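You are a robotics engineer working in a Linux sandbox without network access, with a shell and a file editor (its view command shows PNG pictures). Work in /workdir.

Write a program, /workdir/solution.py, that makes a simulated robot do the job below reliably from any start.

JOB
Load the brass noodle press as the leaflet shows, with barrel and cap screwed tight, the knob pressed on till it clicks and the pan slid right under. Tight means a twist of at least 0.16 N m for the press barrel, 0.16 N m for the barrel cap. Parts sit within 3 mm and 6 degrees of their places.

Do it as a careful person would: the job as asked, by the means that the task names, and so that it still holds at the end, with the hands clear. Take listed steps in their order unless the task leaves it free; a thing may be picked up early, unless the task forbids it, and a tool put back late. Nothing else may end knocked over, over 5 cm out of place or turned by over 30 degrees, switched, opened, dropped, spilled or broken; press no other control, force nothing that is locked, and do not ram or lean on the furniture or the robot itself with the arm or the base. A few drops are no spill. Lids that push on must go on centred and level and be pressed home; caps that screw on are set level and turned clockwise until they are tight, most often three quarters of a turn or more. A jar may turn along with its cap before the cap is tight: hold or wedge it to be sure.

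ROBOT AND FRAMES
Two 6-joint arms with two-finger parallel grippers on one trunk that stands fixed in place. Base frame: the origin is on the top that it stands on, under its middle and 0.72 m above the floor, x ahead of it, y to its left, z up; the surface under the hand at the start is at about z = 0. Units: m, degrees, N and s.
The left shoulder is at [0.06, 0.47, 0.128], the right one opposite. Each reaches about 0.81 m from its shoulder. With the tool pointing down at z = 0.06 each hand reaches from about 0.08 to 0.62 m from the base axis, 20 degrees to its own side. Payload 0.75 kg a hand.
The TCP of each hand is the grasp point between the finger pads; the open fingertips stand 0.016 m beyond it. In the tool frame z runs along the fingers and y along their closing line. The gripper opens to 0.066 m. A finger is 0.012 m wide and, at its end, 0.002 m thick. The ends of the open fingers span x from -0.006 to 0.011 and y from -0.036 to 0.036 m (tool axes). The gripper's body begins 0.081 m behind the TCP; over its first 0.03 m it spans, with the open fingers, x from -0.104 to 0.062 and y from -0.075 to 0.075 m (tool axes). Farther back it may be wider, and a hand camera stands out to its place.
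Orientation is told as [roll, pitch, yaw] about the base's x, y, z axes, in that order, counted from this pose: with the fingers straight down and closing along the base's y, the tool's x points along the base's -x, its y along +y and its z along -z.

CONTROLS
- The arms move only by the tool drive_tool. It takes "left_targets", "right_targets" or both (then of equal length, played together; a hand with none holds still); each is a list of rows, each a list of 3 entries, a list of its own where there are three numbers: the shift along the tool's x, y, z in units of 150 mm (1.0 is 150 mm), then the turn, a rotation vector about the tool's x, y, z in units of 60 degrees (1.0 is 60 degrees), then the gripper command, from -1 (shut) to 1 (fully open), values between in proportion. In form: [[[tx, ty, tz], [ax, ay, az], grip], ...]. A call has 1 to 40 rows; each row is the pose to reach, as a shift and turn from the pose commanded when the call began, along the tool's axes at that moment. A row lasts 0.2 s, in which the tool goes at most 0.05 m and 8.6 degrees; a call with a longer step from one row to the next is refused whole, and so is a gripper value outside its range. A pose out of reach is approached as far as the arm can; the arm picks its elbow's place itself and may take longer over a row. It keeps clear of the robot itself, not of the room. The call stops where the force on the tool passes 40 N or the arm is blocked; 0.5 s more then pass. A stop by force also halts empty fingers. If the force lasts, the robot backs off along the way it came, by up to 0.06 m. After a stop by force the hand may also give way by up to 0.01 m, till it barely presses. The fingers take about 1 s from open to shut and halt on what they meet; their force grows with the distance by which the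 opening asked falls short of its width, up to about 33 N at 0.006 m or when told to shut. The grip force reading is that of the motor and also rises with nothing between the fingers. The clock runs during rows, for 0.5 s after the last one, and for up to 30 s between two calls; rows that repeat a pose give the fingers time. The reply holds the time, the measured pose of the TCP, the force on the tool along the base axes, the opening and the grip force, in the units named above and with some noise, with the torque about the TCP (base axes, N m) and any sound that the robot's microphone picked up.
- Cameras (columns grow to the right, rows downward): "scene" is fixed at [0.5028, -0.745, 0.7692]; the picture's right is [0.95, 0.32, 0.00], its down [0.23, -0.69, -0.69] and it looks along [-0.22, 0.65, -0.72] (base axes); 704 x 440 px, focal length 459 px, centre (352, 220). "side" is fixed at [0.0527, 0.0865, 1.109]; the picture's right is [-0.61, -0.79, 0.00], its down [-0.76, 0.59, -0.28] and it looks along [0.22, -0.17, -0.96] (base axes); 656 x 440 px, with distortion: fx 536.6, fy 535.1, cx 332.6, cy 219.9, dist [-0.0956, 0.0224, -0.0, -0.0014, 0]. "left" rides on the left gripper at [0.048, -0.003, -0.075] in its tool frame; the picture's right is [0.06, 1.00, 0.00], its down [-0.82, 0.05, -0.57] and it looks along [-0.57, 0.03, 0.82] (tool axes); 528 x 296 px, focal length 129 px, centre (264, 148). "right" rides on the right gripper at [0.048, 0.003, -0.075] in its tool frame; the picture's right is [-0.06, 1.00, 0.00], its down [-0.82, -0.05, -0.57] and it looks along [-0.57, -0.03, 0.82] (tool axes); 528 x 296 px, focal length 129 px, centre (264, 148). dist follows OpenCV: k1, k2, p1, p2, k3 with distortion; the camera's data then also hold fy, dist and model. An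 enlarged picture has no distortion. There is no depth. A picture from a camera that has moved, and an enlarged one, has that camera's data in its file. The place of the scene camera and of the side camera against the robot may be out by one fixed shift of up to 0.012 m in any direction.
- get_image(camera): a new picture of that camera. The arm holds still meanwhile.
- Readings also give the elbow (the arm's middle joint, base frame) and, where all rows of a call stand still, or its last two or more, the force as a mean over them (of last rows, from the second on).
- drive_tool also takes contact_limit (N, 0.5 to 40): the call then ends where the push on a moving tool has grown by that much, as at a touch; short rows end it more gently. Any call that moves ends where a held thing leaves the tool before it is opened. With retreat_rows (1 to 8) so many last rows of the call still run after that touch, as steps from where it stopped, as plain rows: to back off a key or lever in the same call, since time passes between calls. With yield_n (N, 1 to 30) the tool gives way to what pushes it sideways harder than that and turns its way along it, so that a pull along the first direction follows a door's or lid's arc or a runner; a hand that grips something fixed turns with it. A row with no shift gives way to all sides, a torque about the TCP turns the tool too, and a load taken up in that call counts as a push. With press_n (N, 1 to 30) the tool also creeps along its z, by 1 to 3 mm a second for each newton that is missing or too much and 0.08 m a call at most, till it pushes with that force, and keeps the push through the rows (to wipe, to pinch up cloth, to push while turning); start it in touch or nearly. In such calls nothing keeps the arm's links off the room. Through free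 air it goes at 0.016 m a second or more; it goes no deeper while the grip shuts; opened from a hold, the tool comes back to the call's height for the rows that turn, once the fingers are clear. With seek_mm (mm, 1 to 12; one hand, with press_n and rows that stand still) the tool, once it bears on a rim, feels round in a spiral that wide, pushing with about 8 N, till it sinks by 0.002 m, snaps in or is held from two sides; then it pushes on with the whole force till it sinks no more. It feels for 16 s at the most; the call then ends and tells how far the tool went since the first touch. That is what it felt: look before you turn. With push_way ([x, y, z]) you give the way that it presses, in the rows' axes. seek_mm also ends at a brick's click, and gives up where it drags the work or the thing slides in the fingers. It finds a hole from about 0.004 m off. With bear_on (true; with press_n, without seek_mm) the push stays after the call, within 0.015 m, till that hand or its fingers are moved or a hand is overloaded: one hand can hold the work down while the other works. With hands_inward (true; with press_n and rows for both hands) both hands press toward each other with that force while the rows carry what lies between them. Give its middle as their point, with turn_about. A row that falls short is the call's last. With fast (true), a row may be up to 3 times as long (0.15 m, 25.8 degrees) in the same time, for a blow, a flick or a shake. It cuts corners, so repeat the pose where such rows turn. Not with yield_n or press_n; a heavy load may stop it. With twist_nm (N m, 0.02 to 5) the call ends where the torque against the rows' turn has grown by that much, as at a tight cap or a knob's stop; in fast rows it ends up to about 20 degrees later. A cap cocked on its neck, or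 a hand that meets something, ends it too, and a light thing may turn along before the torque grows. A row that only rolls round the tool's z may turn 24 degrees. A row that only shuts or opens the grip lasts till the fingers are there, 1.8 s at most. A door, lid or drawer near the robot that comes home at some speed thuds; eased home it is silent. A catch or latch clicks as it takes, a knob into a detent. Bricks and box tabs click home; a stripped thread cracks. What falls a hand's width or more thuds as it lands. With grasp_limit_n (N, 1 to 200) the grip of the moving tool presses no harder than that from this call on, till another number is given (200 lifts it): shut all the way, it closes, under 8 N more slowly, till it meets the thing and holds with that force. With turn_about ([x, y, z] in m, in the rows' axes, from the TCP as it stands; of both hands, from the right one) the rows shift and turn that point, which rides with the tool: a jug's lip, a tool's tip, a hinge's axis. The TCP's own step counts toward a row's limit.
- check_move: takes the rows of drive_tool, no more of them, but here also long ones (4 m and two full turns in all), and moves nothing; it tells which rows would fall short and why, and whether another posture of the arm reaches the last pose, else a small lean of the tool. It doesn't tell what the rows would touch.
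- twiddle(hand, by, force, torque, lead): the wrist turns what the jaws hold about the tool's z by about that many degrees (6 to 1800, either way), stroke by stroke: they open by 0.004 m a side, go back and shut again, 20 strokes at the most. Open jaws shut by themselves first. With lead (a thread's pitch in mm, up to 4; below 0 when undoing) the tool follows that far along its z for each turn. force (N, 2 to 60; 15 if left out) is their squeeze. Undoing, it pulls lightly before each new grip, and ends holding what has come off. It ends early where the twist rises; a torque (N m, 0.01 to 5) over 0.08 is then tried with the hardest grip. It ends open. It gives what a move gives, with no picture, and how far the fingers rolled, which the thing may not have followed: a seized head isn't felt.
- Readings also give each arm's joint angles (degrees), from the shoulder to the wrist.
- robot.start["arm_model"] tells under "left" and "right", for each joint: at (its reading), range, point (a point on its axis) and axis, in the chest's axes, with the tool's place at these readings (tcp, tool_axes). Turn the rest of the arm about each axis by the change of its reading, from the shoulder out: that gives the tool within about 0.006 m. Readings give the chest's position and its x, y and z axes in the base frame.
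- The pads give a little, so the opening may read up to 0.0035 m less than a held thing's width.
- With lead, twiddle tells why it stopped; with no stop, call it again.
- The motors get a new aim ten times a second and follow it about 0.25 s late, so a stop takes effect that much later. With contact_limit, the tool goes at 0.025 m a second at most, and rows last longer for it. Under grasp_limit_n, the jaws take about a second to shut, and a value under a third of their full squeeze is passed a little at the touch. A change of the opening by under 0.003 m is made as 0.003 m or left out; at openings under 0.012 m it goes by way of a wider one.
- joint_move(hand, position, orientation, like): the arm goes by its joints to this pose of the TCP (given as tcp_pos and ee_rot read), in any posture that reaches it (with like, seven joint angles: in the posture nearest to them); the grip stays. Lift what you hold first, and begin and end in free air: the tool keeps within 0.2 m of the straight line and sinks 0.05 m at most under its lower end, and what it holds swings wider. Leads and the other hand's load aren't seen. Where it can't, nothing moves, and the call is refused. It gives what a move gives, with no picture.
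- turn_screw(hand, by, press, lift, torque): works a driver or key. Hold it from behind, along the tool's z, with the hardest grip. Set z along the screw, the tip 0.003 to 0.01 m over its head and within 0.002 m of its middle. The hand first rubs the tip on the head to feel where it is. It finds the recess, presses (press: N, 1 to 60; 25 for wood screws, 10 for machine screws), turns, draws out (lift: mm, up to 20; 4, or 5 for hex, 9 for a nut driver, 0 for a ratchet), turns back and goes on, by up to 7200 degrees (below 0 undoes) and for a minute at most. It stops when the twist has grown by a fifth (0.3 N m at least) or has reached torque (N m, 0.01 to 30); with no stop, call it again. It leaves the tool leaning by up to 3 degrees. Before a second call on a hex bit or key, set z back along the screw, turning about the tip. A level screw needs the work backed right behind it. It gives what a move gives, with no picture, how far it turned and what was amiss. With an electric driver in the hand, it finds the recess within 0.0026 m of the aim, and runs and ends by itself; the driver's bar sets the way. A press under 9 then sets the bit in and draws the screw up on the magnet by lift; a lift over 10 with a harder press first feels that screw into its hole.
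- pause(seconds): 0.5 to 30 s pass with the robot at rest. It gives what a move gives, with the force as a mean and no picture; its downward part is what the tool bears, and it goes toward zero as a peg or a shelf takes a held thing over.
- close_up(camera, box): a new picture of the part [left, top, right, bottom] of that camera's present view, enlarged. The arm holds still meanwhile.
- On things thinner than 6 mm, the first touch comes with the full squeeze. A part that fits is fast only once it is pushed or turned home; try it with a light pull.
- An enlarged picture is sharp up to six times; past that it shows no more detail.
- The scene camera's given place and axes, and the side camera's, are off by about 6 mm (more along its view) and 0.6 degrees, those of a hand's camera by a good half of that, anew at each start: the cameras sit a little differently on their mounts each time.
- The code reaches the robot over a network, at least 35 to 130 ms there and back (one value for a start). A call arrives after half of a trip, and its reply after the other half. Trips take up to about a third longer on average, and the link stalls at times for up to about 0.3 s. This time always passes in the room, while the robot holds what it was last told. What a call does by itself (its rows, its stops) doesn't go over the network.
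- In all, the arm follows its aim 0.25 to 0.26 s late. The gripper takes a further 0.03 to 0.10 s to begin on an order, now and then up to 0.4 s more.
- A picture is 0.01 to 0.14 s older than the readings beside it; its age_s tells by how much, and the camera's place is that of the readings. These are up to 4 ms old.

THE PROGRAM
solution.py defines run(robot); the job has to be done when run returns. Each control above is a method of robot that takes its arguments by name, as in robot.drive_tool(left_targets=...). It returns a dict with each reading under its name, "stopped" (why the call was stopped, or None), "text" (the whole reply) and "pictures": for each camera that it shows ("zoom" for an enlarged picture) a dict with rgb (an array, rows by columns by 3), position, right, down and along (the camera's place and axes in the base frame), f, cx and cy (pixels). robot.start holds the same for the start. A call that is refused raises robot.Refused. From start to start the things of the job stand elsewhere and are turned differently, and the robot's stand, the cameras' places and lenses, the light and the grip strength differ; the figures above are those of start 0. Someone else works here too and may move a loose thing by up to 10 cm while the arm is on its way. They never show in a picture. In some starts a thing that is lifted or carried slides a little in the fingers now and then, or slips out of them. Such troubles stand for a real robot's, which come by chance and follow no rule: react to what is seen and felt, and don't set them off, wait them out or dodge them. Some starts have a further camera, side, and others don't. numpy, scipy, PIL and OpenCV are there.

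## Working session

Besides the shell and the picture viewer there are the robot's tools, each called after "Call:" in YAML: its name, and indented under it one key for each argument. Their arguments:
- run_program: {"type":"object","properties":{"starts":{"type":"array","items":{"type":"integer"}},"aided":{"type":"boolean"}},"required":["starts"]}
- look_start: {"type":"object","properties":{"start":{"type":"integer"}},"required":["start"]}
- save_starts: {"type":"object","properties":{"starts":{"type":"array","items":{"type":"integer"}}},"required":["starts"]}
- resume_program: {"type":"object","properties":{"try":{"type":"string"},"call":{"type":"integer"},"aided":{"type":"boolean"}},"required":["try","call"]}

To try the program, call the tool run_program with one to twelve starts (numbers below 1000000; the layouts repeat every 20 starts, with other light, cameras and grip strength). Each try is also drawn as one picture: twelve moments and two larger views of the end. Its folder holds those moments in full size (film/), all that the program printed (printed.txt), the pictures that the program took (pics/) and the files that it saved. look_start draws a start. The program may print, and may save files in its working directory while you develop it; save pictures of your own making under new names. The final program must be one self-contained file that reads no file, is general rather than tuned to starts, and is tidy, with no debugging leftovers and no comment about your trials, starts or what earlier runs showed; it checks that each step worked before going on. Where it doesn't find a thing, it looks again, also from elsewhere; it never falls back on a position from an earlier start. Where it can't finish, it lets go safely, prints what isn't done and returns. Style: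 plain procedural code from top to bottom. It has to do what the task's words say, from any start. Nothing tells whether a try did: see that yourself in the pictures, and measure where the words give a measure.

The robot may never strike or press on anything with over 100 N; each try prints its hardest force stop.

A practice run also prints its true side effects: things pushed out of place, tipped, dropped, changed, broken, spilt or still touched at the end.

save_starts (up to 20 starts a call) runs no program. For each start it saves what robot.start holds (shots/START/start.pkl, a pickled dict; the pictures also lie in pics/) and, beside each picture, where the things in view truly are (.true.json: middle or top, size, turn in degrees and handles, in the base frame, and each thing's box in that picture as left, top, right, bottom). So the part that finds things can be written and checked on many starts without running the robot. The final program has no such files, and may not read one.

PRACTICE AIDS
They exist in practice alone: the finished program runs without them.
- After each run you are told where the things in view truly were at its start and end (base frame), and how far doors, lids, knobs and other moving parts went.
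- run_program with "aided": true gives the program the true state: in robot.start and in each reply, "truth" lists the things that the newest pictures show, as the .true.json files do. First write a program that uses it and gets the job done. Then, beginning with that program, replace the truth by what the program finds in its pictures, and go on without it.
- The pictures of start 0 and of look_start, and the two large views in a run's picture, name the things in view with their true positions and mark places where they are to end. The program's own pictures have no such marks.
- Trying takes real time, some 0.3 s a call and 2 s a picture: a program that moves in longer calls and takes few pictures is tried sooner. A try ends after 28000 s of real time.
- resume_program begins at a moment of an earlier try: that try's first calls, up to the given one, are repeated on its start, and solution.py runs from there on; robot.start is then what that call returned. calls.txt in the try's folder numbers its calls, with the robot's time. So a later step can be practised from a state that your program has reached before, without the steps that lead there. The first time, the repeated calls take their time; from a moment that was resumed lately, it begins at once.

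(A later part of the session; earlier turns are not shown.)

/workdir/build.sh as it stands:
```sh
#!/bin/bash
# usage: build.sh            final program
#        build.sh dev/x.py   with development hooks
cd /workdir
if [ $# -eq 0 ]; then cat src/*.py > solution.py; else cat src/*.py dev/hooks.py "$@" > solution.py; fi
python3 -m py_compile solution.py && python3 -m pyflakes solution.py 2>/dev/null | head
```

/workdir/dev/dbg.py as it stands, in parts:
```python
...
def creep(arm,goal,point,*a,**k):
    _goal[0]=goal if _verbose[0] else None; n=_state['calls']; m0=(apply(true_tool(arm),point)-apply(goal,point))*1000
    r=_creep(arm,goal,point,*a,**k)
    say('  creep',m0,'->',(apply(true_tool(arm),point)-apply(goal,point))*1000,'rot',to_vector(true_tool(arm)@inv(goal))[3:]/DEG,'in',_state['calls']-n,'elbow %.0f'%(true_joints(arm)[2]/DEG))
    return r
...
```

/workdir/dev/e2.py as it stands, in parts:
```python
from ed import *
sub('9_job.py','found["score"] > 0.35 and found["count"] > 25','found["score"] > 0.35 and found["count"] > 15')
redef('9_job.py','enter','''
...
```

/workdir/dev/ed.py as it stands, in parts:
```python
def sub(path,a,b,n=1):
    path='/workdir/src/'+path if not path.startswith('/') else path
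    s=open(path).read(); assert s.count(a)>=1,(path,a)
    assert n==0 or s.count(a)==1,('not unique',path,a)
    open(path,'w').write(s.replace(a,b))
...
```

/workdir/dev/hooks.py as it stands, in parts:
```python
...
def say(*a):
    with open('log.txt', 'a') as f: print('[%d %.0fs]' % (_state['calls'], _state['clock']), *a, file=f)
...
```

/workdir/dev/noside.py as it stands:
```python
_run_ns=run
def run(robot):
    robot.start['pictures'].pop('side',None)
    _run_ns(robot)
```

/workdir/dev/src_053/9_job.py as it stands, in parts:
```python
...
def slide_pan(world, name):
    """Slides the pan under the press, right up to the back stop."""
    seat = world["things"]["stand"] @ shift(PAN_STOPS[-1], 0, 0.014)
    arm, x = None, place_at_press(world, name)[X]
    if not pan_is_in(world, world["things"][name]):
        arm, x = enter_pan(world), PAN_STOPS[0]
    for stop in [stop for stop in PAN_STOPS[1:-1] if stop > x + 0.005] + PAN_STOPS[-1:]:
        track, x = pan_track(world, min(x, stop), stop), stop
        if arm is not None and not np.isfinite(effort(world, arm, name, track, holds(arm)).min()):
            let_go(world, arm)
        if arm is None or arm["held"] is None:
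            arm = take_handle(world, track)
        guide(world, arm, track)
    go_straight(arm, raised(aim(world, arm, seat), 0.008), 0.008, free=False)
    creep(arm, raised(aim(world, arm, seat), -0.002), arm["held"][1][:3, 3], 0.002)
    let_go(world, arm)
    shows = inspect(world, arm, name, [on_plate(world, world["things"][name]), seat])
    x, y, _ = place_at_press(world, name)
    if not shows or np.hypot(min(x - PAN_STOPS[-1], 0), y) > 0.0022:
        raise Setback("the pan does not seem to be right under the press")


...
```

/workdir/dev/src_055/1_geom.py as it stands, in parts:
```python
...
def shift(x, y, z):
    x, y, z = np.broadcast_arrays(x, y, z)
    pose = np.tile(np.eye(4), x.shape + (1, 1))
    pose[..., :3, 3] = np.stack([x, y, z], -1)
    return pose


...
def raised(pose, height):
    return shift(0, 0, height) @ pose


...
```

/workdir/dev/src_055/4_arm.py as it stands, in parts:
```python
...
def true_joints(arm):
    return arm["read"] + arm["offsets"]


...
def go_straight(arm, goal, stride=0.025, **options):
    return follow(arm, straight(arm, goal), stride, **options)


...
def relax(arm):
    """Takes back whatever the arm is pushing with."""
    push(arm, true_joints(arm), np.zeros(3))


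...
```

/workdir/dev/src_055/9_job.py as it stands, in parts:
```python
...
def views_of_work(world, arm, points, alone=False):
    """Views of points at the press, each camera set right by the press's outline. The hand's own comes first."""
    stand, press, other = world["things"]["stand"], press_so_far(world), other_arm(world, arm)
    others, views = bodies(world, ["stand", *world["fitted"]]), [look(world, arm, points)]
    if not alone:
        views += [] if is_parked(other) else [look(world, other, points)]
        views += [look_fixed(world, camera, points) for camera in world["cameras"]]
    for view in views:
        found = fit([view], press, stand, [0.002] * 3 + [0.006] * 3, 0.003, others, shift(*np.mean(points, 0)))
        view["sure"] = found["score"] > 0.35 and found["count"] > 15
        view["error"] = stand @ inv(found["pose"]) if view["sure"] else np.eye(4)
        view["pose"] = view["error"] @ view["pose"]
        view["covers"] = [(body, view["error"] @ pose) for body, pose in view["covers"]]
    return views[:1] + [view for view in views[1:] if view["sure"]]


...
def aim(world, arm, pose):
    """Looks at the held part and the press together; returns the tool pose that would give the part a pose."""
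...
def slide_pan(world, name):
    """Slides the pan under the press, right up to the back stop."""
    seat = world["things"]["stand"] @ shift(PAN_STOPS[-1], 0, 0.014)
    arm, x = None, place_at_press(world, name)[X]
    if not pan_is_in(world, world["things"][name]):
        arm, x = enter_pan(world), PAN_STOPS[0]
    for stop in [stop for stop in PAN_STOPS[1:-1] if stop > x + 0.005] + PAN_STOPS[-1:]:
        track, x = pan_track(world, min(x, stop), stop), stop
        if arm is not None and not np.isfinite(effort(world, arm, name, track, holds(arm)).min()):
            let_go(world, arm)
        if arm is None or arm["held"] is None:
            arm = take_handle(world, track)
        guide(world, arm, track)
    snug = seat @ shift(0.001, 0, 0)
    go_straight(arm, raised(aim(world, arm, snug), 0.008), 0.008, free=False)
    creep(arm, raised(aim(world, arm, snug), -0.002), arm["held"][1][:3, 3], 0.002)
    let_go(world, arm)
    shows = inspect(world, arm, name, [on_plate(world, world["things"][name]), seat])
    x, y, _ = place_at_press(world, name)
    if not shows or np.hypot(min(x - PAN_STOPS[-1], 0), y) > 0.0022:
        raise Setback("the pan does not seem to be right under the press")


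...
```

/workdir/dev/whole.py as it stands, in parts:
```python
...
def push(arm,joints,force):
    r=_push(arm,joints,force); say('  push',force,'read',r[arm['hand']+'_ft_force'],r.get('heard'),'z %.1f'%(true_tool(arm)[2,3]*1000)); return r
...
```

```bash
cd /workdir/dev && python3 - <<'EOF'
from ed import *
sub('9_job.py','''view["sure"] = found["score"] > 0.35 and found["count"] > 15''','''view["sure"] = found["score"] > 0.35 and found["score"] * found["count"] > 13''')
sub('9_job.py','''    snug = seat @ shift(0.001, 0, 0)
    go_straight(arm, raised(aim(world, arm, snug), 0.008), 0.008, free=False)
    creep(arm, raised(aim(world, arm, snug), -0.002), arm["held"][1][:3, 3], 0.002)
    let_go(world, arm)
''','''    go_straight(arm, raised(aim(world, arm, seat), 0.008), 0.008, free=False)
    creep(arm, raised(aim(world, arm, seat), -0.002), arm["held"][1][:3, 3], 0.002)
    push(arm, true_joints(arm), 6 * seat[:3, X])
    relax(arm)
    let_go(world, arm)
''')
EOF
cd /workdir && cat >> dev/whole.py <<'EOF'

_lg=let_go
def let_go(world,arm):
    n=arm['held'][0]; _lg(world,arm)
EOF
./build.sh dev/dbg.py dev/whole.py; cat runs/056_start96/calls.txt | tail -30; grep -n "pan" runs/056_start96/log.txt | grep -v " fit " | cut -c1-160; ls runs/056_start96
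```

```text
784 809.3 s drive_tool
785 810.1 s drive_tool
786 810.9 s drive_tool
787 811.9 s drive_tool
788 812.7 s drive_tool
789 812.8 s close_up
790 812.9 s close_up
791 813.0 s close_up
792 815.3 s drive_tool
793 815.4 s close_up
794 815.5 s close_up
795 815.6 s close_up
796 817.5 s drive_tool
797 818.3 s drive_tool
798 819.2 s drive_tool
799 820.0 s drive_tool
800 820.9 s drive_tool
801 821.7 s drive_tool
802 822.5 s drive_tool
803 823.3 s drive_tool
804 824.1 s drive_tool
805 824.9 s drive_tool
806 825.7 s drive_tool
807 826.5 s drive_tool
808 827.7 s drive_tool
809 829.7 s drive_tool
810 829.8 s close_up
811 829.9 s close_up
812 830.0 s close_up
813 839.6 s drive_tool
2:[52 64s] SURVEY {'leaflet': ([611.0, 137.0, 134.0], 29), 'colander': ([624.0, 548.0, 62.0], 0), 'barrel': ([474.0, 270.0, 25.0], 95), 'cap': ([191.0, -20.0, 9
336:[718 743s] ===== pan cpu 95
337:[719 748s] PLAN pan right 18 -7.499999999999999 None 0.3s
347:[740 767s] GRASP pan right opening 13.2 est [   2.04 -250.33   17.1 ] truth ([0.333, -0.15, 0.02], 0, 18.0) tilt 23
355:[746 780s] AIM pan views 3 est [-134.08    1.82   68.35] 2.7 true [-134.    2.   71.] 3 rod 
361:[752 784s] AIM pan views 3 est [-131.89   -1.3    51.89] 0.8 true [-132.   -2.   54.] 0 rod 
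367:[756 786s] AIM pan views 3 est [-132.5     0.     42.51] 0.1 true [-133.   -1.   44.] 1 rod 
373:[772 798s] AIM pan views 3 est [-81.11   1.56  39.23] 0.5 true [-82.   1.  42.] 1 rod 
378:[782 806s] AIM pan views 3 est [-53.54   0.33  34.83] 0.5 true [-54.   0.  37.] 1 rod 
384:[791 813s] AIM pan views 3 est [-27.25  -1.81  37.34] 6.2 true [-30.  -2.  36.] 1 rod 
390:[795 815s] AIM pan views 3 est [-28.88  -0.23  46.57] 0.8 true [-29.   0.  44.] 5 rod 
397:[812 830s] INSPECT pan True [-2.57  1.2  14.05] 0.0 truth ([0.302, 0.101, 0.034], 0, -90.0)
398:[812 830s] DONE pan truth ([0.302, 0.101, 0.034], 0, -90.0)
399:[812 830s] checkpoint pan
calls.txt
ck_barrel.pkl
ck_bearings.pkl
ck_cap.pkl
ck_die_cup.pkl
ck_dough.pkl
ck_knob.pkl
ck_pan.pkl
ck_piston.pkl
ck_survey.pkl
film
film.png
log.txt
ov_001_52_piston_87.jpg
ov_002_52_piston_87.jpg
ov_003_52_piston_87.jpg
ov_004_52_piston_39.jpg
ov_005_52_piston_39.jpg
ov_006_52_piston_27.jpg
ov_007_52_piston_27.jpg
ov_008_52_piston_27.jpg
ov_009_52_piston_30.jpg
ov_010_52_piston_30.jpg
ov_011_52_piston_30.jpg
ov_012_52_piston_23.jpg
ov_013_52_piston_23.jpg
ov_014_52_piston_23.jpg
ov_015_52_piston_44.jpg
ov_016_52_piston_44.jpg
ov_017_54_die_cup_66.jpg
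ov_018_54_die_cup_68.jpg
ov_019_56_die_cup_00.jpg
ov_020_56_die_cup_00.jpg
pics
printed.txt
solution.py
```

```bash
cd /workdir && python3 - <<'EOF'
s=open('dev/whole.py').read()
s=s[:s.index('\n_lg=let_go')]
open('dev/whole.py','w').write(s)
open('dev/halfside.py','w').write('''_run_ns=run
def run(robot):
    had='side' in robot.start['pictures']
    if int(round(robot.start['left_tcp_pos'][0]*1e4))%2: robot.start['pictures'].pop('side',None)
    say('SIDE had',had,'uses','side' in robot.start['pictures'])
    _run_ns(robot)
''')
EOF
./build.sh dev/dbg.py dev/whole.py dev/halfside.py
```

```text
(no output)
```

Call:
run_program:
  starts: [1004,100,102,103,105,107,108,109,110,111,113,116]
  aided: true

```text
start 1004: the program ran to its end; ended at 912 s after 860 calls; force stops 1, the hardest at 40 N; side effects: none; picture: runs/057_start1004/film.png
truly, at the start (base frame, m): die cup middle [0.128, 0.111, 0.009], turned -25.0 degrees; pandan dough middle [0.195, 0.1, 0.023], turned 5.0 degrees; piston middle [0.514, -0.098, 0.044], turned 40.0 degrees; catch pan middle [0.251, -0.366, 0.02], turned -145.0 degrees; press barrel middle [0.386, 0.138, 0.026], turned -136.0 degrees; barrel cap middle [0.199, -0.111, 0.009], turned 91.0 degrees; push knob middle [0.265, -0.158, 0.016], turned 174.0 degrees; flat dough saucer middle [0.29, 0.25, 0.003], turned -90.0 degrees; leaflet middle [0.686, -0.034, 0.133], turned -92.0 degrees
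truly, at the end (base frame, m): die cup middle [0.38, -0.05, 0.099], turned -23.0 degrees; pandan dough middle [0.379, -0.05, 0.116], turned -7.0 degrees; piston middle [0.381, -0.05, 0.182], turned 98.0 degrees; catch pan middle [0.352, -0.049, 0.034], turned -90.0 degrees; press barrel middle [0.38, -0.05, 0.13], turned 73.0 degrees; barrel cap middle [0.38, -0.05, 0.169], turned -52.0 degrees; push knob middle [0.381, -0.05, 0.23], turned -178.0 degrees; flat dough saucer middle [0.29, 0.25, 0.003], turned -90.0 degrees
Setback: the dough is not where it was.
Setback: the right wrist was stopped: stopped in row 1 (right hand): the force on the tool passed its limit at 40 N (the readings are from after the stop); the commanded pose is now the measured one.
The press is loaded.

start 100: the program ran to its end; ended at 778 s after 794 calls; force stops 0; side effects: none; picture: runs/057_start100/film.png
truly, at the start (base frame, m): die cup middle [0.118, -0.005, 0.009], turned 62.0 degrees; pandan dough middle [0.218, 0.289, 0.023], turned 11.0 degrees; piston middle [0.164, -0.271, 0.044], turned 170.0 degrees; catch pan middle [0.469, -0.33, 0.02], turned 157.0 degrees; press barrel middle [0.478, 0.2, 0.026], turned 30.0 degrees; barrel cap middle [0.316, -0.121, 0.009], turned -36.0 degrees; push knob middle [0.478, -0.156, 0.016], turned -50.0 degrees; flat dough saucer middle [0.29, 0.35, 0.003], turned -90.0 degrees; leaflet middle [0.681, 0.077, 0.133], turned -86.0 degrees
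truly, at the end (base frame, m): die cup middle [0.38, 0.05, 0.099], turned 106.0 degrees; pandan dough middle [0.38, 0.05, 0.116], turned -1.0 degrees; piston middle [0.38, 0.05, 0.182], turned 44.0 degrees; catch pan middle [0.352, 0.051, 0.034], turned -90.0 degrees; press barrel middle [0.38, 0.05, 0.13], turned 117.0 degrees; barrel cap middle [0.38, 0.05, 0.169], turned -15.0 degrees; push knob middle [0.38, 0.05, 0.23], turned -2.0 degrees; flat dough saucer middle [0.29, 0.35, 0.003], turned -90.0 degrees
The press is loaded.

start 102: the program ran to its end; ended at 876 s after 835 calls; force stops 0; side effects: none; picture: runs/057_start102/film.png
truly, at the start (base frame, m): die cup middle [0.16, 0.015, 0.009], turned -82.0 degrees; pandan dough middle [0.336, 0.281, 0.023], turned 105.0 degrees; piston middle [0.132, -0.195, 0.044], turned 1.0 degrees; catch pan middle [0.414, -0.344, 0.02], turned 8.0 degrees; press barrel middle [0.321, 0.178, 0.026], turned 78.0 degrees; barrel cap middle [0.217, -0.149, 0.009], turned -159.0 degrees; push knob middle [0.334, -0.193, 0.016], turned 24.0 degrees; leaflet middle [0.565, 0.0, 0.133], turned -91.0 degrees; flat dough saucer middle [0.24, 0.3, 0.003], turned -90.0 degrees
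truly, at the end (base frame, m): die cup middle [0.33, 0.0, 0.099], turned -97.0 degrees; pandan dough middle [0.331, -0.001, 0.116], turned 71.0 degrees; piston middle [0.33, 0.0, 0.182], turned -7.0 degrees; catch pan middle [0.302, 0.001, 0.034], turned -90.0 degrees; press barrel middle [0.33, 0.0, 0.13], turned 166.0 degrees; barrel cap middle [0.33, 0.0, 0.169], turned -158.0 degrees; push knob middle [0.33, 0.0, 0.23], turned 18.0 degrees; flat dough saucer middle [0.24, 0.3, 0.003], turned -90.0 degrees
Setback: the pan does not seem to be right under the press.
The press is loaded.

start 103: the program ran to its end; ended at 777 s after 778 calls; force stops 0; side effects: none; picture: runs/057_start103/film.png
truly, at the start (base frame, m): die cup middle [0.442, 0.082, 0.009], turned -133.0 degrees; pandan dough middle [0.411, 0.389, 0.023], turned 63.0 degrees; piston middle [0.196, -0.21, 0.044], turned -25.0 degrees; catch pan middle [0.347, -0.259, 0.02], turned -134.0 degrees; press barrel middle [0.333, 0.26, 0.026], turned 15.0 degrees; barrel cap middle [0.321, -0.034, 0.009], turned -140.0 degrees; push knob middle [0.125, -0.097, 0.016], turned 167.0 degrees; flat dough saucer middle [0.24, 0.4, 0.003], turned -90.0 degrees; leaflet middle [0.634, 0.059, 0.133], turned -90.0 degrees
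truly, at the end (base frame, m): die cup middle [0.33, 0.1, 0.099], turned -166.0 degrees; pandan dough middle [0.331, 0.101, 0.116], turned 15.0 degrees; piston middle [0.33, 0.1, 0.182], turned 11.0 degrees; catch pan middle [0.301, 0.101, 0.034], turned -90.0 degrees; press barrel middle [0.33, 0.1, 0.13], turned 42.0 degrees; barrel cap middle [0.33, 0.1, 0.169], turned -73.0 degrees; push knob middle [0.33, 0.1, 0.23], turned -164.0 degrees; flat dough saucer middle [0.24, 0.4, 0.003], turned -90.0 degrees
The press is loaded.

start 105: the program ran to its end; ended at 904 s after 929 calls; force stops 1, the hardest at 40 N; side effects: none; picture: runs/057_start105/film.png
truly, at the start (base frame, m): die cup middle [0.144, 0.06, 0.009], turned 175.0 degrees; pandan dough middle [0.186, 0.117, 0.023], turned -20.0 degrees; piston middle [0.43, -0.194, 0.044], turned 68.0 degrees; catch pan middle [0.392, -0.352, 0.02], turned 32.0 degrees; press barrel middle [0.411, 0.233, 0.026], turned -74.0 degrees; barrel cap middle [0.321, -0.197, 0.009], turned 7.0 degrees; push knob middle [0.081, -0.124, 0.016], turned -8.0 degrees; flat dough saucer middle [0.24, 0.3, 0.003], turned -90.0 degrees; leaflet middle [0.6, 0.001, 0.133], turned -88.0 degrees
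truly, at the end (base frame, m): die cup middle [0.33, 0.0, 0.099], turned 154.0 degrees; pandan dough middle [0.33, 0.0, 0.116], turned -8.0 degrees; piston middle [0.33, 0.0, 0.182], turned 99.0 degrees; catch pan middle [0.302, 0.0, 0.034], turned -90.0 degrees; press barrel middle [0.33, 0.0, 0.13], turned 44.0 degrees; barrel cap middle [0.33, 0.0, 0.169], turned 54.0 degrees; push knob middle [0.33, 0.0, 0.23], turned 12.0 degrees; flat dough saucer middle [0.24, 0.3, 0.003], turned -90.0 degrees
Setback: the knob did not click.
The press is loaded.

start 107: the program ran to its end; ended at 890 s after 821 calls; force stops 0; side effects: none; picture: runs/057_start107/film.png
truly, at the start (base frame, m): die cup middle [0.148, -0.151, 0.009], turned -125.0 degrees; pandan dough middle [0.24, 0.078, 0.023], turned 64.0 degrees; piston middle [0.175, -0.064, 0.044], turned -32.0 degrees; catch pan middle [0.446, -0.434, 0.02], turned -23.0 degrees; press barrel middle [0.408, 0.14, 0.026], turned 132.0 degrees; barrel cap middle [0.258, -0.203, 0.009], turned -67.0 degrees; push knob middle [0.27, -0.327, 0.016], turned -129.0 degrees; colander middle [0.62, 0.39, 0.063], turned -82.0 degrees; flat dough saucer middle [0.24, 0.25, 0.003], turned -90.0 degrees; leaflet middle [0.615, -0.054, 0.133], turned -94.0 degrees
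truly, at the end (base frame, m): die cup middle [0.329, -0.05, 0.099], turned -135.0 degrees; pandan dough middle [0.331, -0.05, 0.116], turned 76.0 degrees; piston middle [0.33, -0.05, 0.182], turned -40.0 degrees; catch pan middle [0.302, -0.05, 0.034], turned -90.0 degrees; press barrel middle [0.33, -0.05, 0.13], turned 166.0 degrees; barrel cap middle [0.33, -0.05, 0.169], turned -68.0 degrees; push knob middle [0.33, -0.05, 0.23], turned 141.0 degrees; flat dough saucer middle [0.24, 0.25, 0.003], turned -90.0 degrees
Setback: the knob is not where it was.
Setback: the pan does not seem to be right under the press.
The press is loaded.

start 108: the program ran to its end; ended at 888 s after 799 calls; force stops 0; side effects: none; picture: runs/057_start108/film.png
truly, at the start (base frame, m): die cup middle [0.063, 0.248, 0.009], turned 101.0 degrees; pandan dough middle [0.346, 0.215, 0.023], turned -84.0 degrees; piston middle [0.39, -0.18, 0.044], turned 87.0 degrees; catch pan middle [0.337, -0.306, 0.02], turned -25.0 degrees; press barrel middle [0.283, 0.259, 0.026], turned 92.0 degrees; barrel cap middle [0.122, -0.202, 0.009], turned -41.0 degrees; push knob middle [0.226, -0.369, 0.016], turned -4.0 degrees; leaflet middle [0.563, -0.106, 0.133], turned -98.0 degrees; flat dough saucer middle [0.19, 0.25, 0.003], turned -90.0 degrees; colander middle [0.57, 0.39, 0.063], turned -82.0 degrees
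truly, at the end (base frame, m): die cup middle [0.28, -0.05, 0.099], turned 54.0 degrees; pandan dough middle [0.28, -0.049, 0.116], turned -115.0 degrees; piston middle [0.28, -0.05, 0.182], turned 105.0 degrees; catch pan middle [0.251, -0.049, 0.034], turned -90.0 degrees; press barrel middle [0.28, -0.05, 0.13], turned 91.0 degrees; barrel cap middle [0.28, -0.05, 0.169], turned -55.0 degrees; push knob middle [0.28, -0.05, 0.23], turned 133.0 degrees; flat dough saucer middle [0.19, 0.25, 0.003], turned -90.0 degrees; colander middle [0.57, 0.39, 0.063], turned -82.0 degrees
Setback: the die cup is not where it was.
The press is loaded.

start 109: the program ran to its end; ended at 903 s after 906 calls; force stops 0; side effects: none; picture: runs/057_start109/film.png
truly, at the start (base frame, m): die cup middle [0.124, -0.11, 0.009], turned 120.0 degrees; pandan dough middle [0.383, 0.336, 0.029], turned 82.0 degrees; piston middle [0.04, -0.147, 0.044], turned 20.0 degrees; catch pan middle [0.307, -0.44, 0.02], turned 91.0 degrees; press barrel middle [0.257, 0.136, 0.026], turned -174.0 degrees; barrel cap middle [0.307, -0.217, 0.009], turned -93.0 degrees; push knob middle [0.186, -0.364, 0.016], turned 63.0 degrees; flat dough saucer middle [0.362, 0.305, 0.003], turned -86.0 degrees; colander middle [0.62, 0.39, 0.063], turned -82.0 degrees
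truly, at the end (base frame, m): die cup middle [0.331, -0.05, 0.099], turned 104.0 degrees; pandan dough middle [0.331, -0.049, 0.116], turned 43.0 degrees; piston middle [0.33, -0.05, 0.182], turned -12.0 degrees; catch pan middle [0.302, -0.05, 0.034], turned -90.0 degrees; press barrel middle [0.33, -0.05, 0.13], turned 107.0 degrees; barrel cap middle [0.33, -0.05, 0.169], turned -109.0 degrees; push knob middle [0.33, -0.05, 0.23], turned -41.0 degrees; flat dough saucer middle [0.362, 0.305, 0.003], turned -86.0 degrees
Setback: the fingers do not get round the knob.
Setback: the fingers do not get round the knob.
The press is loaded.

start 110: the program ran to its end; ended at 883 s after 854 calls; force stops 0; side effects: none; picture: runs/057_start110/film.png
truly, at the start (base frame, m): die cup middle [0.322, 0.357, 0.009], turned -109.0 degrees; pandan dough middle [0.254, 0.376, 0.015], turned -33.0 degrees; piston middle [0.206, -0.057, 0.044], turned 68.0 degrees; catch pan middle [0.561, -0.31, 0.02], turned 169.0 degrees; press barrel middle [0.193, 0.128, 0.026], turned 121.0 degrees; barrel cap middle [0.183, -0.144, 0.009], turned -17.0 degrees; push knob middle [0.309, -0.302, 0.016], turned 52.0 degrees; leaflet middle [0.511, 0.022, 0.133], turned -94.0 degrees; flat dough saucer middle [0.215, 0.303, 0.003], turned -75.0 degrees
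truly, at the end (base frame, m): die cup middle [0.33, 0.0, 0.099], turned -155.0 degrees; pandan dough middle [0.33, 0.0, 0.116], turned -89.0 degrees; piston middle [0.33, 0.0, 0.182], turned 79.0 degrees; catch pan middle [0.302, -0.002, 0.034], turned -90.0 degrees; press barrel middle [0.33, 0.0, 0.13], turned 160.0 degrees; barrel cap middle [0.33, 0.0, 0.169], turned 1.0 degrees; push knob middle [0.33, 0.0, 0.23], turned 107.0 degrees; flat dough saucer middle [0.215, 0.303, 0.003], turned -75.0 degrees
Setback: the pan slipped out of the fingers.
The press is loaded.

start 111: the program ran to its end; ended at 911 s after 859 calls; force stops 0; side effects: none; picture: runs/057_start111/film.png
truly, at the start (base frame, m): die cup middle [0.263, 0.108, 0.009], turned 34.0 degrees; pandan dough middle [0.413, 0.262, 0.023], turned 166.0 degrees; piston middle [0.349, -0.257, 0.044], turned 146.0 degrees; catch pan middle [0.321, -0.377, 0.02], turned -96.0 degrees; press barrel middle [0.465, -0.008, 0.026], turned 35.0 degrees; barrel cap middle [0.219, -0.166, 0.009], turned 133.0 degrees; push knob middle [0.07, -0.186, 0.016], turned 109.0 degrees; flat dough saucer middle [0.24, 0.25, 0.003], turned -90.0 degrees; leaflet middle [0.633, -0.035, 0.133], turned -90.0 degrees
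truly, at the end (base frame, m): die cup middle [0.33, -0.05, 0.099], turned 16.0 degrees; pandan dough middle [0.33, -0.05, 0.116], turned 134.0 degrees; piston middle [0.33, -0.05, 0.182], turned 168.0 degrees; catch pan middle [0.302, -0.049, 0.034], turned -90.0 degrees; press barrel middle [0.33, -0.05, 0.13], turned 119.0 degrees; barrel cap middle [0.33, -0.05, 0.169], turned 137.0 degrees; push knob middle [0.33, -0.05, 0.23], turned 71.0 degrees; flat dough saucer middle [0.24, 0.25, 0.003], turned -90.0 degrees
Setback: the cap is not where it was.
Setback: the pan slipped out of the fingers.
The press is loaded.

start 113: the program ran to its end; ended at 842 s after 819 calls; force stops 0; side effects: none; picture: runs/057_start113/film.png
truly, at the start (base frame, m): die cup middle [0.226, 0.021, 0.009], turned -134.0 degrees; pandan dough middle [0.185, 0.101, 0.023], turned 113.0 degrees; piston middle [0.487, 0.059, 0.044], turned -10.0 degrees; catch pan middle [0.518, -0.329, 0.02], turned -4.0 degrees; press barrel middle [0.416, 0.193, 0.026], turned 0.0 degrees; barrel cap middle [0.24, -0.081, 0.009], turned -173.0 degrees; push knob middle [0.272, -0.176, 0.016], turned -76.0 degrees; flat dough saucer middle [0.29, 0.25, 0.003], turned -90.0 degrees; leaflet middle [0.684, -0.037, 0.133], turned -89.0 degrees
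truly, at the end (base frame, m): die cup middle [0.38, -0.05, 0.099], turned 173.0 degrees; pandan dough middle [0.379, -0.05, 0.116], turned 51.0 degrees; piston middle [0.38, -0.05, 0.182], turned -86.0 degrees; catch pan middle [0.352, -0.049, 0.034], turned -90.0 degrees; press barrel middle [0.38, -0.05, 0.13], turned 72.0 degrees; barrel cap middle [0.38, -0.05, 0.169], turned -33.0 degrees; push knob middle [0.38, -0.05, 0.23], turned -66.0 degrees; flat dough saucer middle [0.29, 0.25, 0.003], turned -90.0 degrees
Setback: the pan does not seem to be right under the press.
The press is loaded.

start 116: the program ran to its end; ended at 786 s after 779 calls; force stops 0; side effects: none; picture: runs/057_start116/film.png
truly, at the start (base frame, m): die cup middle [0.395, 0.425, 0.009], turned 52.0 degrees; pandan dough middle [0.361, 0.249, 0.023], turned -111.0 degrees; piston middle [0.461, -0.173, 0.044], turned -147.0 degrees; catch pan middle [0.333, -0.15, 0.02], turned 18.0 degrees; press barrel middle [0.471, 0.264, 0.026], turned -97.0 degrees; barrel cap middle [0.186, -0.022, 0.009], turned -159.0 degrees; push knob middle [0.217, -0.208, 0.016], turned -115.0 degrees; flat dough saucer middle [0.24, 0.4, 0.003], turned -90.0 degrees; leaflet middle [0.628, 0.129, 0.133], turned -92.0 degrees
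truly, at the end (base frame, m): die cup middle [0.33, 0.1, 0.099], turned 5.0 degrees; pandan dough middle [0.33, 0.101, 0.116], turned -135.0 degrees; piston middle [0.331, 0.1, 0.182], turned -104.0 degrees; catch pan middle [0.302, 0.099, 0.034], turned -90.0 degrees; press barrel middle [0.33, 0.1, 0.13], turned 45.0 degrees; barrel cap middle [0.33, 0.1, 0.169], turned -134.0 degrees; push knob middle [0.331, 0.1, 0.23], turned -81.0 degrees; flat dough saucer middle [0.24, 0.4, 0.003], turned -90.0 degrees
Setback: the die cup slipped out of the fingers.
The press is loaded.
```

```bash
cd /workdir; grep -h SIDE runs/057_*/log.txt | tr '\n' ';'; for s in 102 107 113 110 103 108; do echo "== $s"; sed -n '/===== pan/,$p' runs/057_start$s/log.txt | grep -v " fit " | sed -E 's/ +/ /g' | cut -c1-190 | tail -24; done
```

```text
[0 0s] SIDE had True uses True;[0 0s] SIDE had True uses False;[0 0s] SIDE had True uses False;[0 0s] SIDE had True uses True;[0 0s] SIDE had True uses False;[0 0s] SIDE had True uses False;[0 0s] SIDE had True uses False;[0 0s] SIDE had True uses True;[0 0s] SIDE had True uses True;[0 0s] SIDE had True uses False;[0 0s] SIDE had True uses False;[0 0s] SIDE had True uses False;== 102
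[765 796s] AIM pan views 2 est [-28.47 -0.85 33.27] 0.3 true [-29. -1. 35.] 1 rod 
[768 797s] AIM pan views 2 est [-27.96 -0.58 41.31] 0.5 true [-29. 0. 43.] 1 rod 
[778 806s] creep [-0.19 -0.68 9.39] -> [-0.22 0.44 2.66] rot [-0.03 -0.68 0.5 ] in 10 elbow 82
[779 808s] push [ 6. -0.03 0. ] read [-15.1, 0.1, -0.2] None z 50.7
[780 809s] push [0. 0. 0.] read [1.2, 4.7, -0.9] None z 50.9
[784 812s] INSPECT pan True [-3.86 2.56 14.23] 0.0 truth ([0.302, 0.003, 0.034], 0, -90.0)
[784 812s] PRINT Setback: the pan does not seem to be right under the press.
[785 814s] push [0. 0. 0.] read [1.1, 6.5, 0.6] None z 86.8
[792 830s] INSPECT pan True [-3.29 2.24 13.97] 0.0 truth ([0.302, 0.003, 0.034], 0, -90.0)
[799 842s] creep [ 1.19 2.12 15.48] -> [-0.52 -0.04 -0.91] rot [-0.38 0.62 -0.46] in 5 elbow 78
[805 846s] creep [-0.34 -0.17 21.26] -> [-0.15 0.03 0.59] rot [-0.34 0.56 -0.07] in 5 elbow 80
[810 850s] creep [-0.12 0.18 8.96] -> [ 0.31 0. -0.38] rot [-0.2 0.48 -0.26] in 4 elbow 81
[811 851s] GRASP pan right opening 13.4 est [-28. 1.82 33.23] truth ([0.302, 0.002, 0.034], 0, -89.0) tilt 15
[813 851s] AIM pan views 2 est [-26.8 1.02 34.4 ] 0.7 true [-28. 2. 34.] 0 rod 
[816 853s] AIM pan views 2 est [-26.66 0.93 34.51] 0.8 true [-28. 2. 34.] 0 rod 
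[819 854s] AIM pan views 2 est [-27.8 -0.27 41.83] 0.2 true [-29. 0. 41.] 1 rod 
[828 862s] creep [-0.13 -0.2 9.78] -> [0.71 0.92 2.12] rot [ 0.43 -0.38 0.32] in 9 elbow 82
[829 864s] push [ 6. -0.03 0. ] read [-15.7, -1.8, -1.2] None z 50.5
[830 865s] push [0. 0. 0.] read [0.8, 4.4, -1.1] None z 50.7
[834 868s] INSPECT pan True [-3.26 1.28 14.1 ] 0.0 truth ([0.302, 0.001, 0.034], 0, -90.0)
[834 868s] DONE pan truth ([0.302, 0.001, 0.034], 0, -90.0)
[834 868s] checkpoint pan
[835 876s] PRINT The press is loaded.
[835 876s] END cpu 89
== 107
[756 814s] AIM pan views 2 est [-28.43 -0.81 33.14] 0.3 true [-29. -1. 35.] 1 rod 
[759 815s] AIM pan views 2 est [-27.11 -0.16 44.19] 3.9 true [-29. 0. 43.] 1 rod 
[765 821s] creep [ 1.87 -0.31 13.81] -> [-0.08 0.22 6. ] rot [-0.41 -3.38 0.32] in 6 elbow 94
[766 822s] push [ 6. -0.01 0. ] read [-15.2, -3.0, -1.0] None z 53.2
[767 824s] push [0. 0. 0.] read [-0.8, -5.3, -1.8] None z 53.8
[771 827s] INSPECT pan True [-2.98 3.16 14.12] 0.0 truth ([0.302, -0.048, 0.034], 0, -90.0)
[771 827s] PRINT Setback: the pan does not seem to be right under the press.
[772 829s] push [0. 0. 0.] read [0.2, 2.4, 0.5] None z 89.9
[779 845s] INSPECT pan True [-4.15 2.14 14.29] 0.1 truth ([0.302, -0.048, 0.034], 0, -90.0)
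[786 857s] creep [-0.27 -0.64 15.35] -> [-0.16 0.08 -1.19] rot [-0.34 0.6 -0.21] in 5 elbow 90
[792 862s] creep [ 0.01 0.19 21.51] -> [-0.19 -0.31 0. ] rot [-0.43 1.11 -0.09] in 5 elbow 92
[797 865s] creep [-0.01 -0.18 8.15] -> [-0.06 -0.83 -0.55] rot [-0.45 1.17 -0.32] in 4 elbow 93
[798 866s] GRASP pan right opening 13.5 est [-26.76 2.73 34.02] truth ([0.302, -0.048, 0.034], 0, -90.0) tilt 15
[800 866s] AIM pan views 2 est [-26.24 1.39 36.5 ] 3.3 true [-28. 2. 34.] 0 rod 
[803 868s] AIM pan views 2 est [-26.59 1.25 34.98] 1.6 true [-28. 2. 34.] 0 rod 
[806 870s] AIM pan views 2 est [-28.27 0.68 41.89] 1.1 true [-30. 1. 41.] 1 rod 
[814 877s] creep [-0.24 0.64 10.27] -> [0.44 0.86 3.3 ] rot [-0.18 -1.1 0.45] in 8 elbow 93
[815 878s] push [ 6. -0.01 0. ] read [-15.4, -3.4, -2.2] None z 51.4
[816 880s] push [0. 0. 0.] read [-0.6, -2.0, -2.8] None z 51.8
[820 883s] INSPECT pan True [-2.8 1.44 14.15] 0.0 truth ([0.302, -0.05, 0.034], 0, -90.0)
[820 883s] DONE pan truth ([0.302, -0.05, 0.034], 0, -90.0)
[820 883s] checkpoint pan
[821 890s] PRINT The press is loaded.
[821 890s] END cpu 95
== 113
[752 767s] AIM pan views 2 est [-28.22 -0.95 35.61] 1.3 true [-29. -1. 36.] 2 rod 
[755 769s] AIM pan views 2 est [-27.75 -1.69 41.17] 0.2 true [-28. -1. 42.] 0 rod 
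[764 776s] creep [-0. -1.8 9.25] -> [-0. 1.99 2.26] rot [ 0.92 -0.45 -0.3 ] in 9 elbow 90
[765 778s] push [ 6. -0.06 0. ] read [-17.2, -5.4, 0.3] None z 51.2
[766 779s] push [0. 0. 0.] read [2.3, 4.3, -0.7] None z 51.2
[770 782s] INSPECT pan True [-3.61 2.35 13.82] 0.1 truth ([0.352, -0.048, 0.034], 0, -90.0)
[770 782s] PRINT Setback: the pan does not seem to be right under the press.
[771 784s] push [0. 0. 0.] read [2.1, 6.4, 0.6] None z 86.0
[778 799s] INSPECT pan True [-3.68 2.22 13.85] 0.1 truth ([0.352, -0.048, 0.034], 0, -90.0)
[784 810s] creep [ 0.86 -0.39 15.73] -> [ 0.11 -0.01 -0.08] rot [-0.1 0.11 0.33] in 4 elbow 86
[790 814s] creep [-0.27 0.48 21.91] -> [-0.68 -0.95 0.52] rot [-0.49 0.08 0.17] in 5 elbow 88
[794 817s] creep [-0.77 -1.18 8.38] -> [ 0.07 -0.15 0.68] rot [-0.28 -0.2 0.52] in 3 elbow 88
[795 818s] GRASP pan right opening 13.4 est [-27.8 2.26 33.89] truth ([0.352, -0.048, 0.034], 0, -90.0) tilt 15
[797 818s] AIM pan views 2 est [-27.71 1.79 33.57] 0.3 true [-28. 2. 34.] 0 rod 
[800 820s] AIM pan views 2 est [-27.82 1.98 33.66] 0.3 true [-28. 2. 34.] 0 rod 
[803 821s] AIM pan views 2 est [-27.76 -1.82 40.62] 0.5 true [-28. -1. 41.] 1 rod 
[812 829s] creep [-0.22 -2.09 8.47] -> [-0.29 0.41 2.52] rot [ 0.64 -0.1 -0.27] in 9 elbow 89
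[813 830s] push [ 6. -0.06 0. ] read [-15.7, -1.7, -0.6] None z 53.5
[814 832s] push [0. 0. 0.] read [0.3, 1.6, -1.6] None z 53.8
[818 834s] INSPECT pan True [-3.81 0.86 13.56] 0.0 truth ([0.352, -0.049, 0.034], 0, -90.0)
[818 834s] DONE pan truth ([0.352, -0.049, 0.034], 0, -90.0)
[818 834s] checkpoint pan
[819 842s] PRINT The press is loaded.
[819 842s] END cpu 91
== 110
[739 780s] PLAN pan left 15 -29.999999999999996 None 0.3s
[748 797s] creep [-1.11 2.35 18.88] -> [ 0.06 -0.58 0.2 ] rot [-0.73 -0.68 -1.07] in 5 elbow 82
[754 801s] creep [ 0.03 -0.92 26.59] -> [-0.19 -0.21 0.43] rot [-0.62 -0.57 -1.1 ] in 5 elbow 84
[759 804s] creep [ 0.2 -0.35 8.34] -> [-0.11 -0.05 -0.53] rot [-0.75 -0.28 -0.74] in 4 elbow 85
[760 806s] GRASP pan left opening 13.4 est [-182.57 46.7 18.29] truth ([0.148, 0.049, 0.02], 0, 2.0) tilt 0
[766 811s] AIM pan views 3 est [-132.46 -1.92 71.23] 2.0 true [-132. 3. 72.] 2 rod 
[770 813s] AIM pan views 3 est [-130.42 -3.7 50.69] 1.7 true [-130. 1. 52.] 0 rod 
[774 815s] AIM pan views 3 est [-130.91 -3.33 41.97] 0.9 true [-130. 2. 43.] 1 rod 
[790 826s] AIM pan views 3 est [-80.36 -4.93 39.67] 3.1 true [-81. 0. 39.] 2 rod 
[807 842s] creep [-2.2 -1.04 16.93] -> [-0.03 -0.07 -0.13] rot [-0.62 -0.52 -0.76] in 5 elbow 78
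[813 846s] creep [ 0.04 0.28 22.23] -> [-0.31 -0.23 -0.16] rot [-0.61 -0.75 -0.95] in 5 elbow 80
[817 849s] creep [-0.34 0.14 6.87] -> [-0.19 0.15 0.42] rot [-0.6 -0.71 -1.06] in 3 elbow 81
[818 850s] GRASP pan left opening 13.4 est [-53.3 -5.94 33.63] truth ([0.277, -0.003, 0.034], 0, -88.0) tilt 15
[821 850s] AIM pan views 3 est [-53.42 -3.16 32.82] 0.6 true [-53. -3. 34.] 0 rod 
[834 859s] AIM pan views 3 est [-26.3 -2.03 37.78] 3.5 true [-28. -2. 36.] 1 rod 
[838 862s] AIM pan views 3 est [-27.15 -0.31 39.57] 0.8 true [-29. 0. 38.] 3 rod 
[846 869s] creep [0.46 0.03 7.49] -> [0.61 0.1 1.85] rot [-0.06 -0.05 0.52] in 8 elbow 81
[847 870s] push [ 6. -0.01 0. ] read [-16.8, 3.3, -0.9] None z 53.4
[848 872s] push [0. 0. 0.] read [-0.1, -2.5, -0.6] None z 53.2
[853 874s] INSPECT pan True [-2.74 -1.98 13.92] 0.0 truth ([0.302, -0.002, 0.034], 0, -90.0)
[853 874s] DONE pan truth ([0.302, -0.002, 0.034], 0, -90.0)
[853 874s] checkpoint pan
[854 882s] PRINT The press is loaded.
[854 882s] END cpu 135
== 103
[685 690s] ===== pan cpu 93
[686 694s] PLAN pan right 17 -14.999999999999998 None 0.2s
[694 704s] creep [-3.32 1.51 13.78] -> [0.18 0.36 0.3 ] rot [-0.61 -0.48 0.12] in 4 elbow 115
[700 708s] creep [ 0.53 0.68 26.75] -> [-0.58 0.01 0.67] rot [-0.76 0.01 0.18] in 5 elbow 117
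[705 711s] creep [-0.5 -0.31 8.99] -> [-0.08 0.53 0.69] rot [-1.3 -0.15 -0.06] in 4 elbow 118
[706 713s] GRASP pan right opening 13.3 est [ 14.9 -358.54 16.67] truth ([0.347, -0.258, 0.02], 0, -134.0) tilt 15
[712 723s] AIM pan views 3 est [-132.13 -0.91 71.85] 0.3 true [-131. -1. 75.] 1 rod 
[720 728s] AIM pan views 3 est [-130.76 -2.83 47.42] 0.5 true [-130. -3. 50.] 1 rod 
[724 729s] AIM pan views 3 est [-130.89 -2.11 43.87] 0.8 true [-130. -2. 46.] 1 rod 
[738 738s] AIM pan views 3 est [-84.7 -2.09 37.25] 3.5 true [-84. -2. 40.] 1 rod 
[751 748s] AIM pan views 3 est [-51.99 -1.31 34.67] 0.4 true [-52. -1. 37.] 4 rod 
[760 754s] AIM pan views 3 est [-28.22 0.26 35.15] 1.1 true [-29. 0. 36.] 3 rod 
[764 756s] AIM pan views 3 est [-27.88 0.54 43.42] 0.1 true [-29. 0. 44.] 2 rod 
[770 762s] creep [-0.18 0.77 11.45] -> [-0.73 0.58 1.88] rot [ 0.25 -0.31 0.1 ] in 6 elbow 33
[771 763s] push [ 6. -0.02 0. ] read [-14.3, 0.7, -0.4] None z 51.2
[772 765s] push [0. 0. 0.] read [1.3, 4.4, -2.4] None z 50.1
[777 768s] INSPECT pan True [-3.07 1.02 14.21] 0.0 truth ([0.301, 0.101, 0.034], 0, -90.0)
[777 768s] DONE pan truth ([0.301, 0.101, 0.034], 0, -90.0)
[777 768s] checkpoint pan
[778 777s] PRINT The press is loaded.
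[778 777s] END cpu 107
== 108
[688 778s] PLAN pan right 14 -37.5 None 0.2s
[696 787s] creep [ 0.18 -4.07 18.05] -> [0.43 0.63 0.6 ] rot [ 1.72 0.01 -0.53] in 4 elbow 125
[703 792s] creep [ 0.42 0.52 26.67] -> [ 0.42 -0.07 -0.06] rot [ 1.2 0.1 -1.16] in 6 elbow 128
[707 795s] creep [0.53 0.16 7.33] -> [-0.56 1.96 0.68] rot [ 1.73 0.42 -0.45] in 3 elbow 128
[708 796s] GRASP pan right opening 13.4 est [ 52.94 -256.37 17.47] truth ([0.336, -0.305, 0.02], 0, -26.0) tilt 6
[714 812s] AIM pan views 2 est [-129.5 -2.77 66.08] 1.1 true [-129. -4. 66.] 0 rod 
[720 816s] AIM pan views 2 est [-134.52 0.19 51.35] 0.4 true [-134. -1. 52.] 1 rod 
[723 817s] AIM pan views 2 est [-134.74 -0.8 44.41] 0.4 true [-134. -2. 44.] 2 rod 
[744 838s] creep [-2.67 -0.2 20.16] -> [-0.09 -0.13 0.66] rot [ 0.69 -0.85 -0.37] in 5 elbow 93
[750 842s] creep [ 0.18 0.01 23.76] -> [ 0.02 0.32 -0.01] rot [ 1.18 -0.81 -0.4 ] in 5 elbow 96
[754 845s] creep [-0.03 0.25 8.12] -> [-0.49 -0.82 0.55] rot [ 0.98 -0.64 -0.5 ] in 3 elbow 96
[755 847s] GRASP pan right opening 13.3 est [-87.93 1.33 34.13] truth ([0.193, -0.051, 0.034], 0, -91.0) tilt 0
[757 847s] AIM pan views 2 est [-89.14 0.74 32.66] 3.8 true [-87. -1. 34.] 0 rod 
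[767 854s] AIM pan views 2 est [-55.15 -2.75 34.59] 0.3 true [-54. -2. 37.] 5 rod 
[780 864s] AIM pan views 2 est [-30.19 1.48 34.35] 0.2 true [-29. 2. 36.] 5 rod 
[783 865s] AIM pan views 2 est [-30.25 -0.75 39.91] 0.4 true [-29. 0. 42.] 4 rod 
[792 874s] creep [-2.63 -0.98 7.81] -> [-2.43 0.91 6.25] rot [-0.81 -3.77 0.25] in 9 elbow 95
[793 875s] push [ 6. -0.04 0. ] read [-17.3, -7.6, -1.9] None z 49.5
[794 877s] push [0. 0. 0.] read [-1.0, -4.7, -3.2] None z 50.0
[798 879s] INSPECT pan True [-3.95 0.54 14.06] 0.0 truth ([0.251, -0.049, 0.034], 0, -90.0)
[798 879s] DONE pan truth ([0.251, -0.049, 0.034], 0, -90.0)
[798 879s] checkpoint pan
[799 888s] PRINT The press is loaded.
[799 888s] END cpu 99
```

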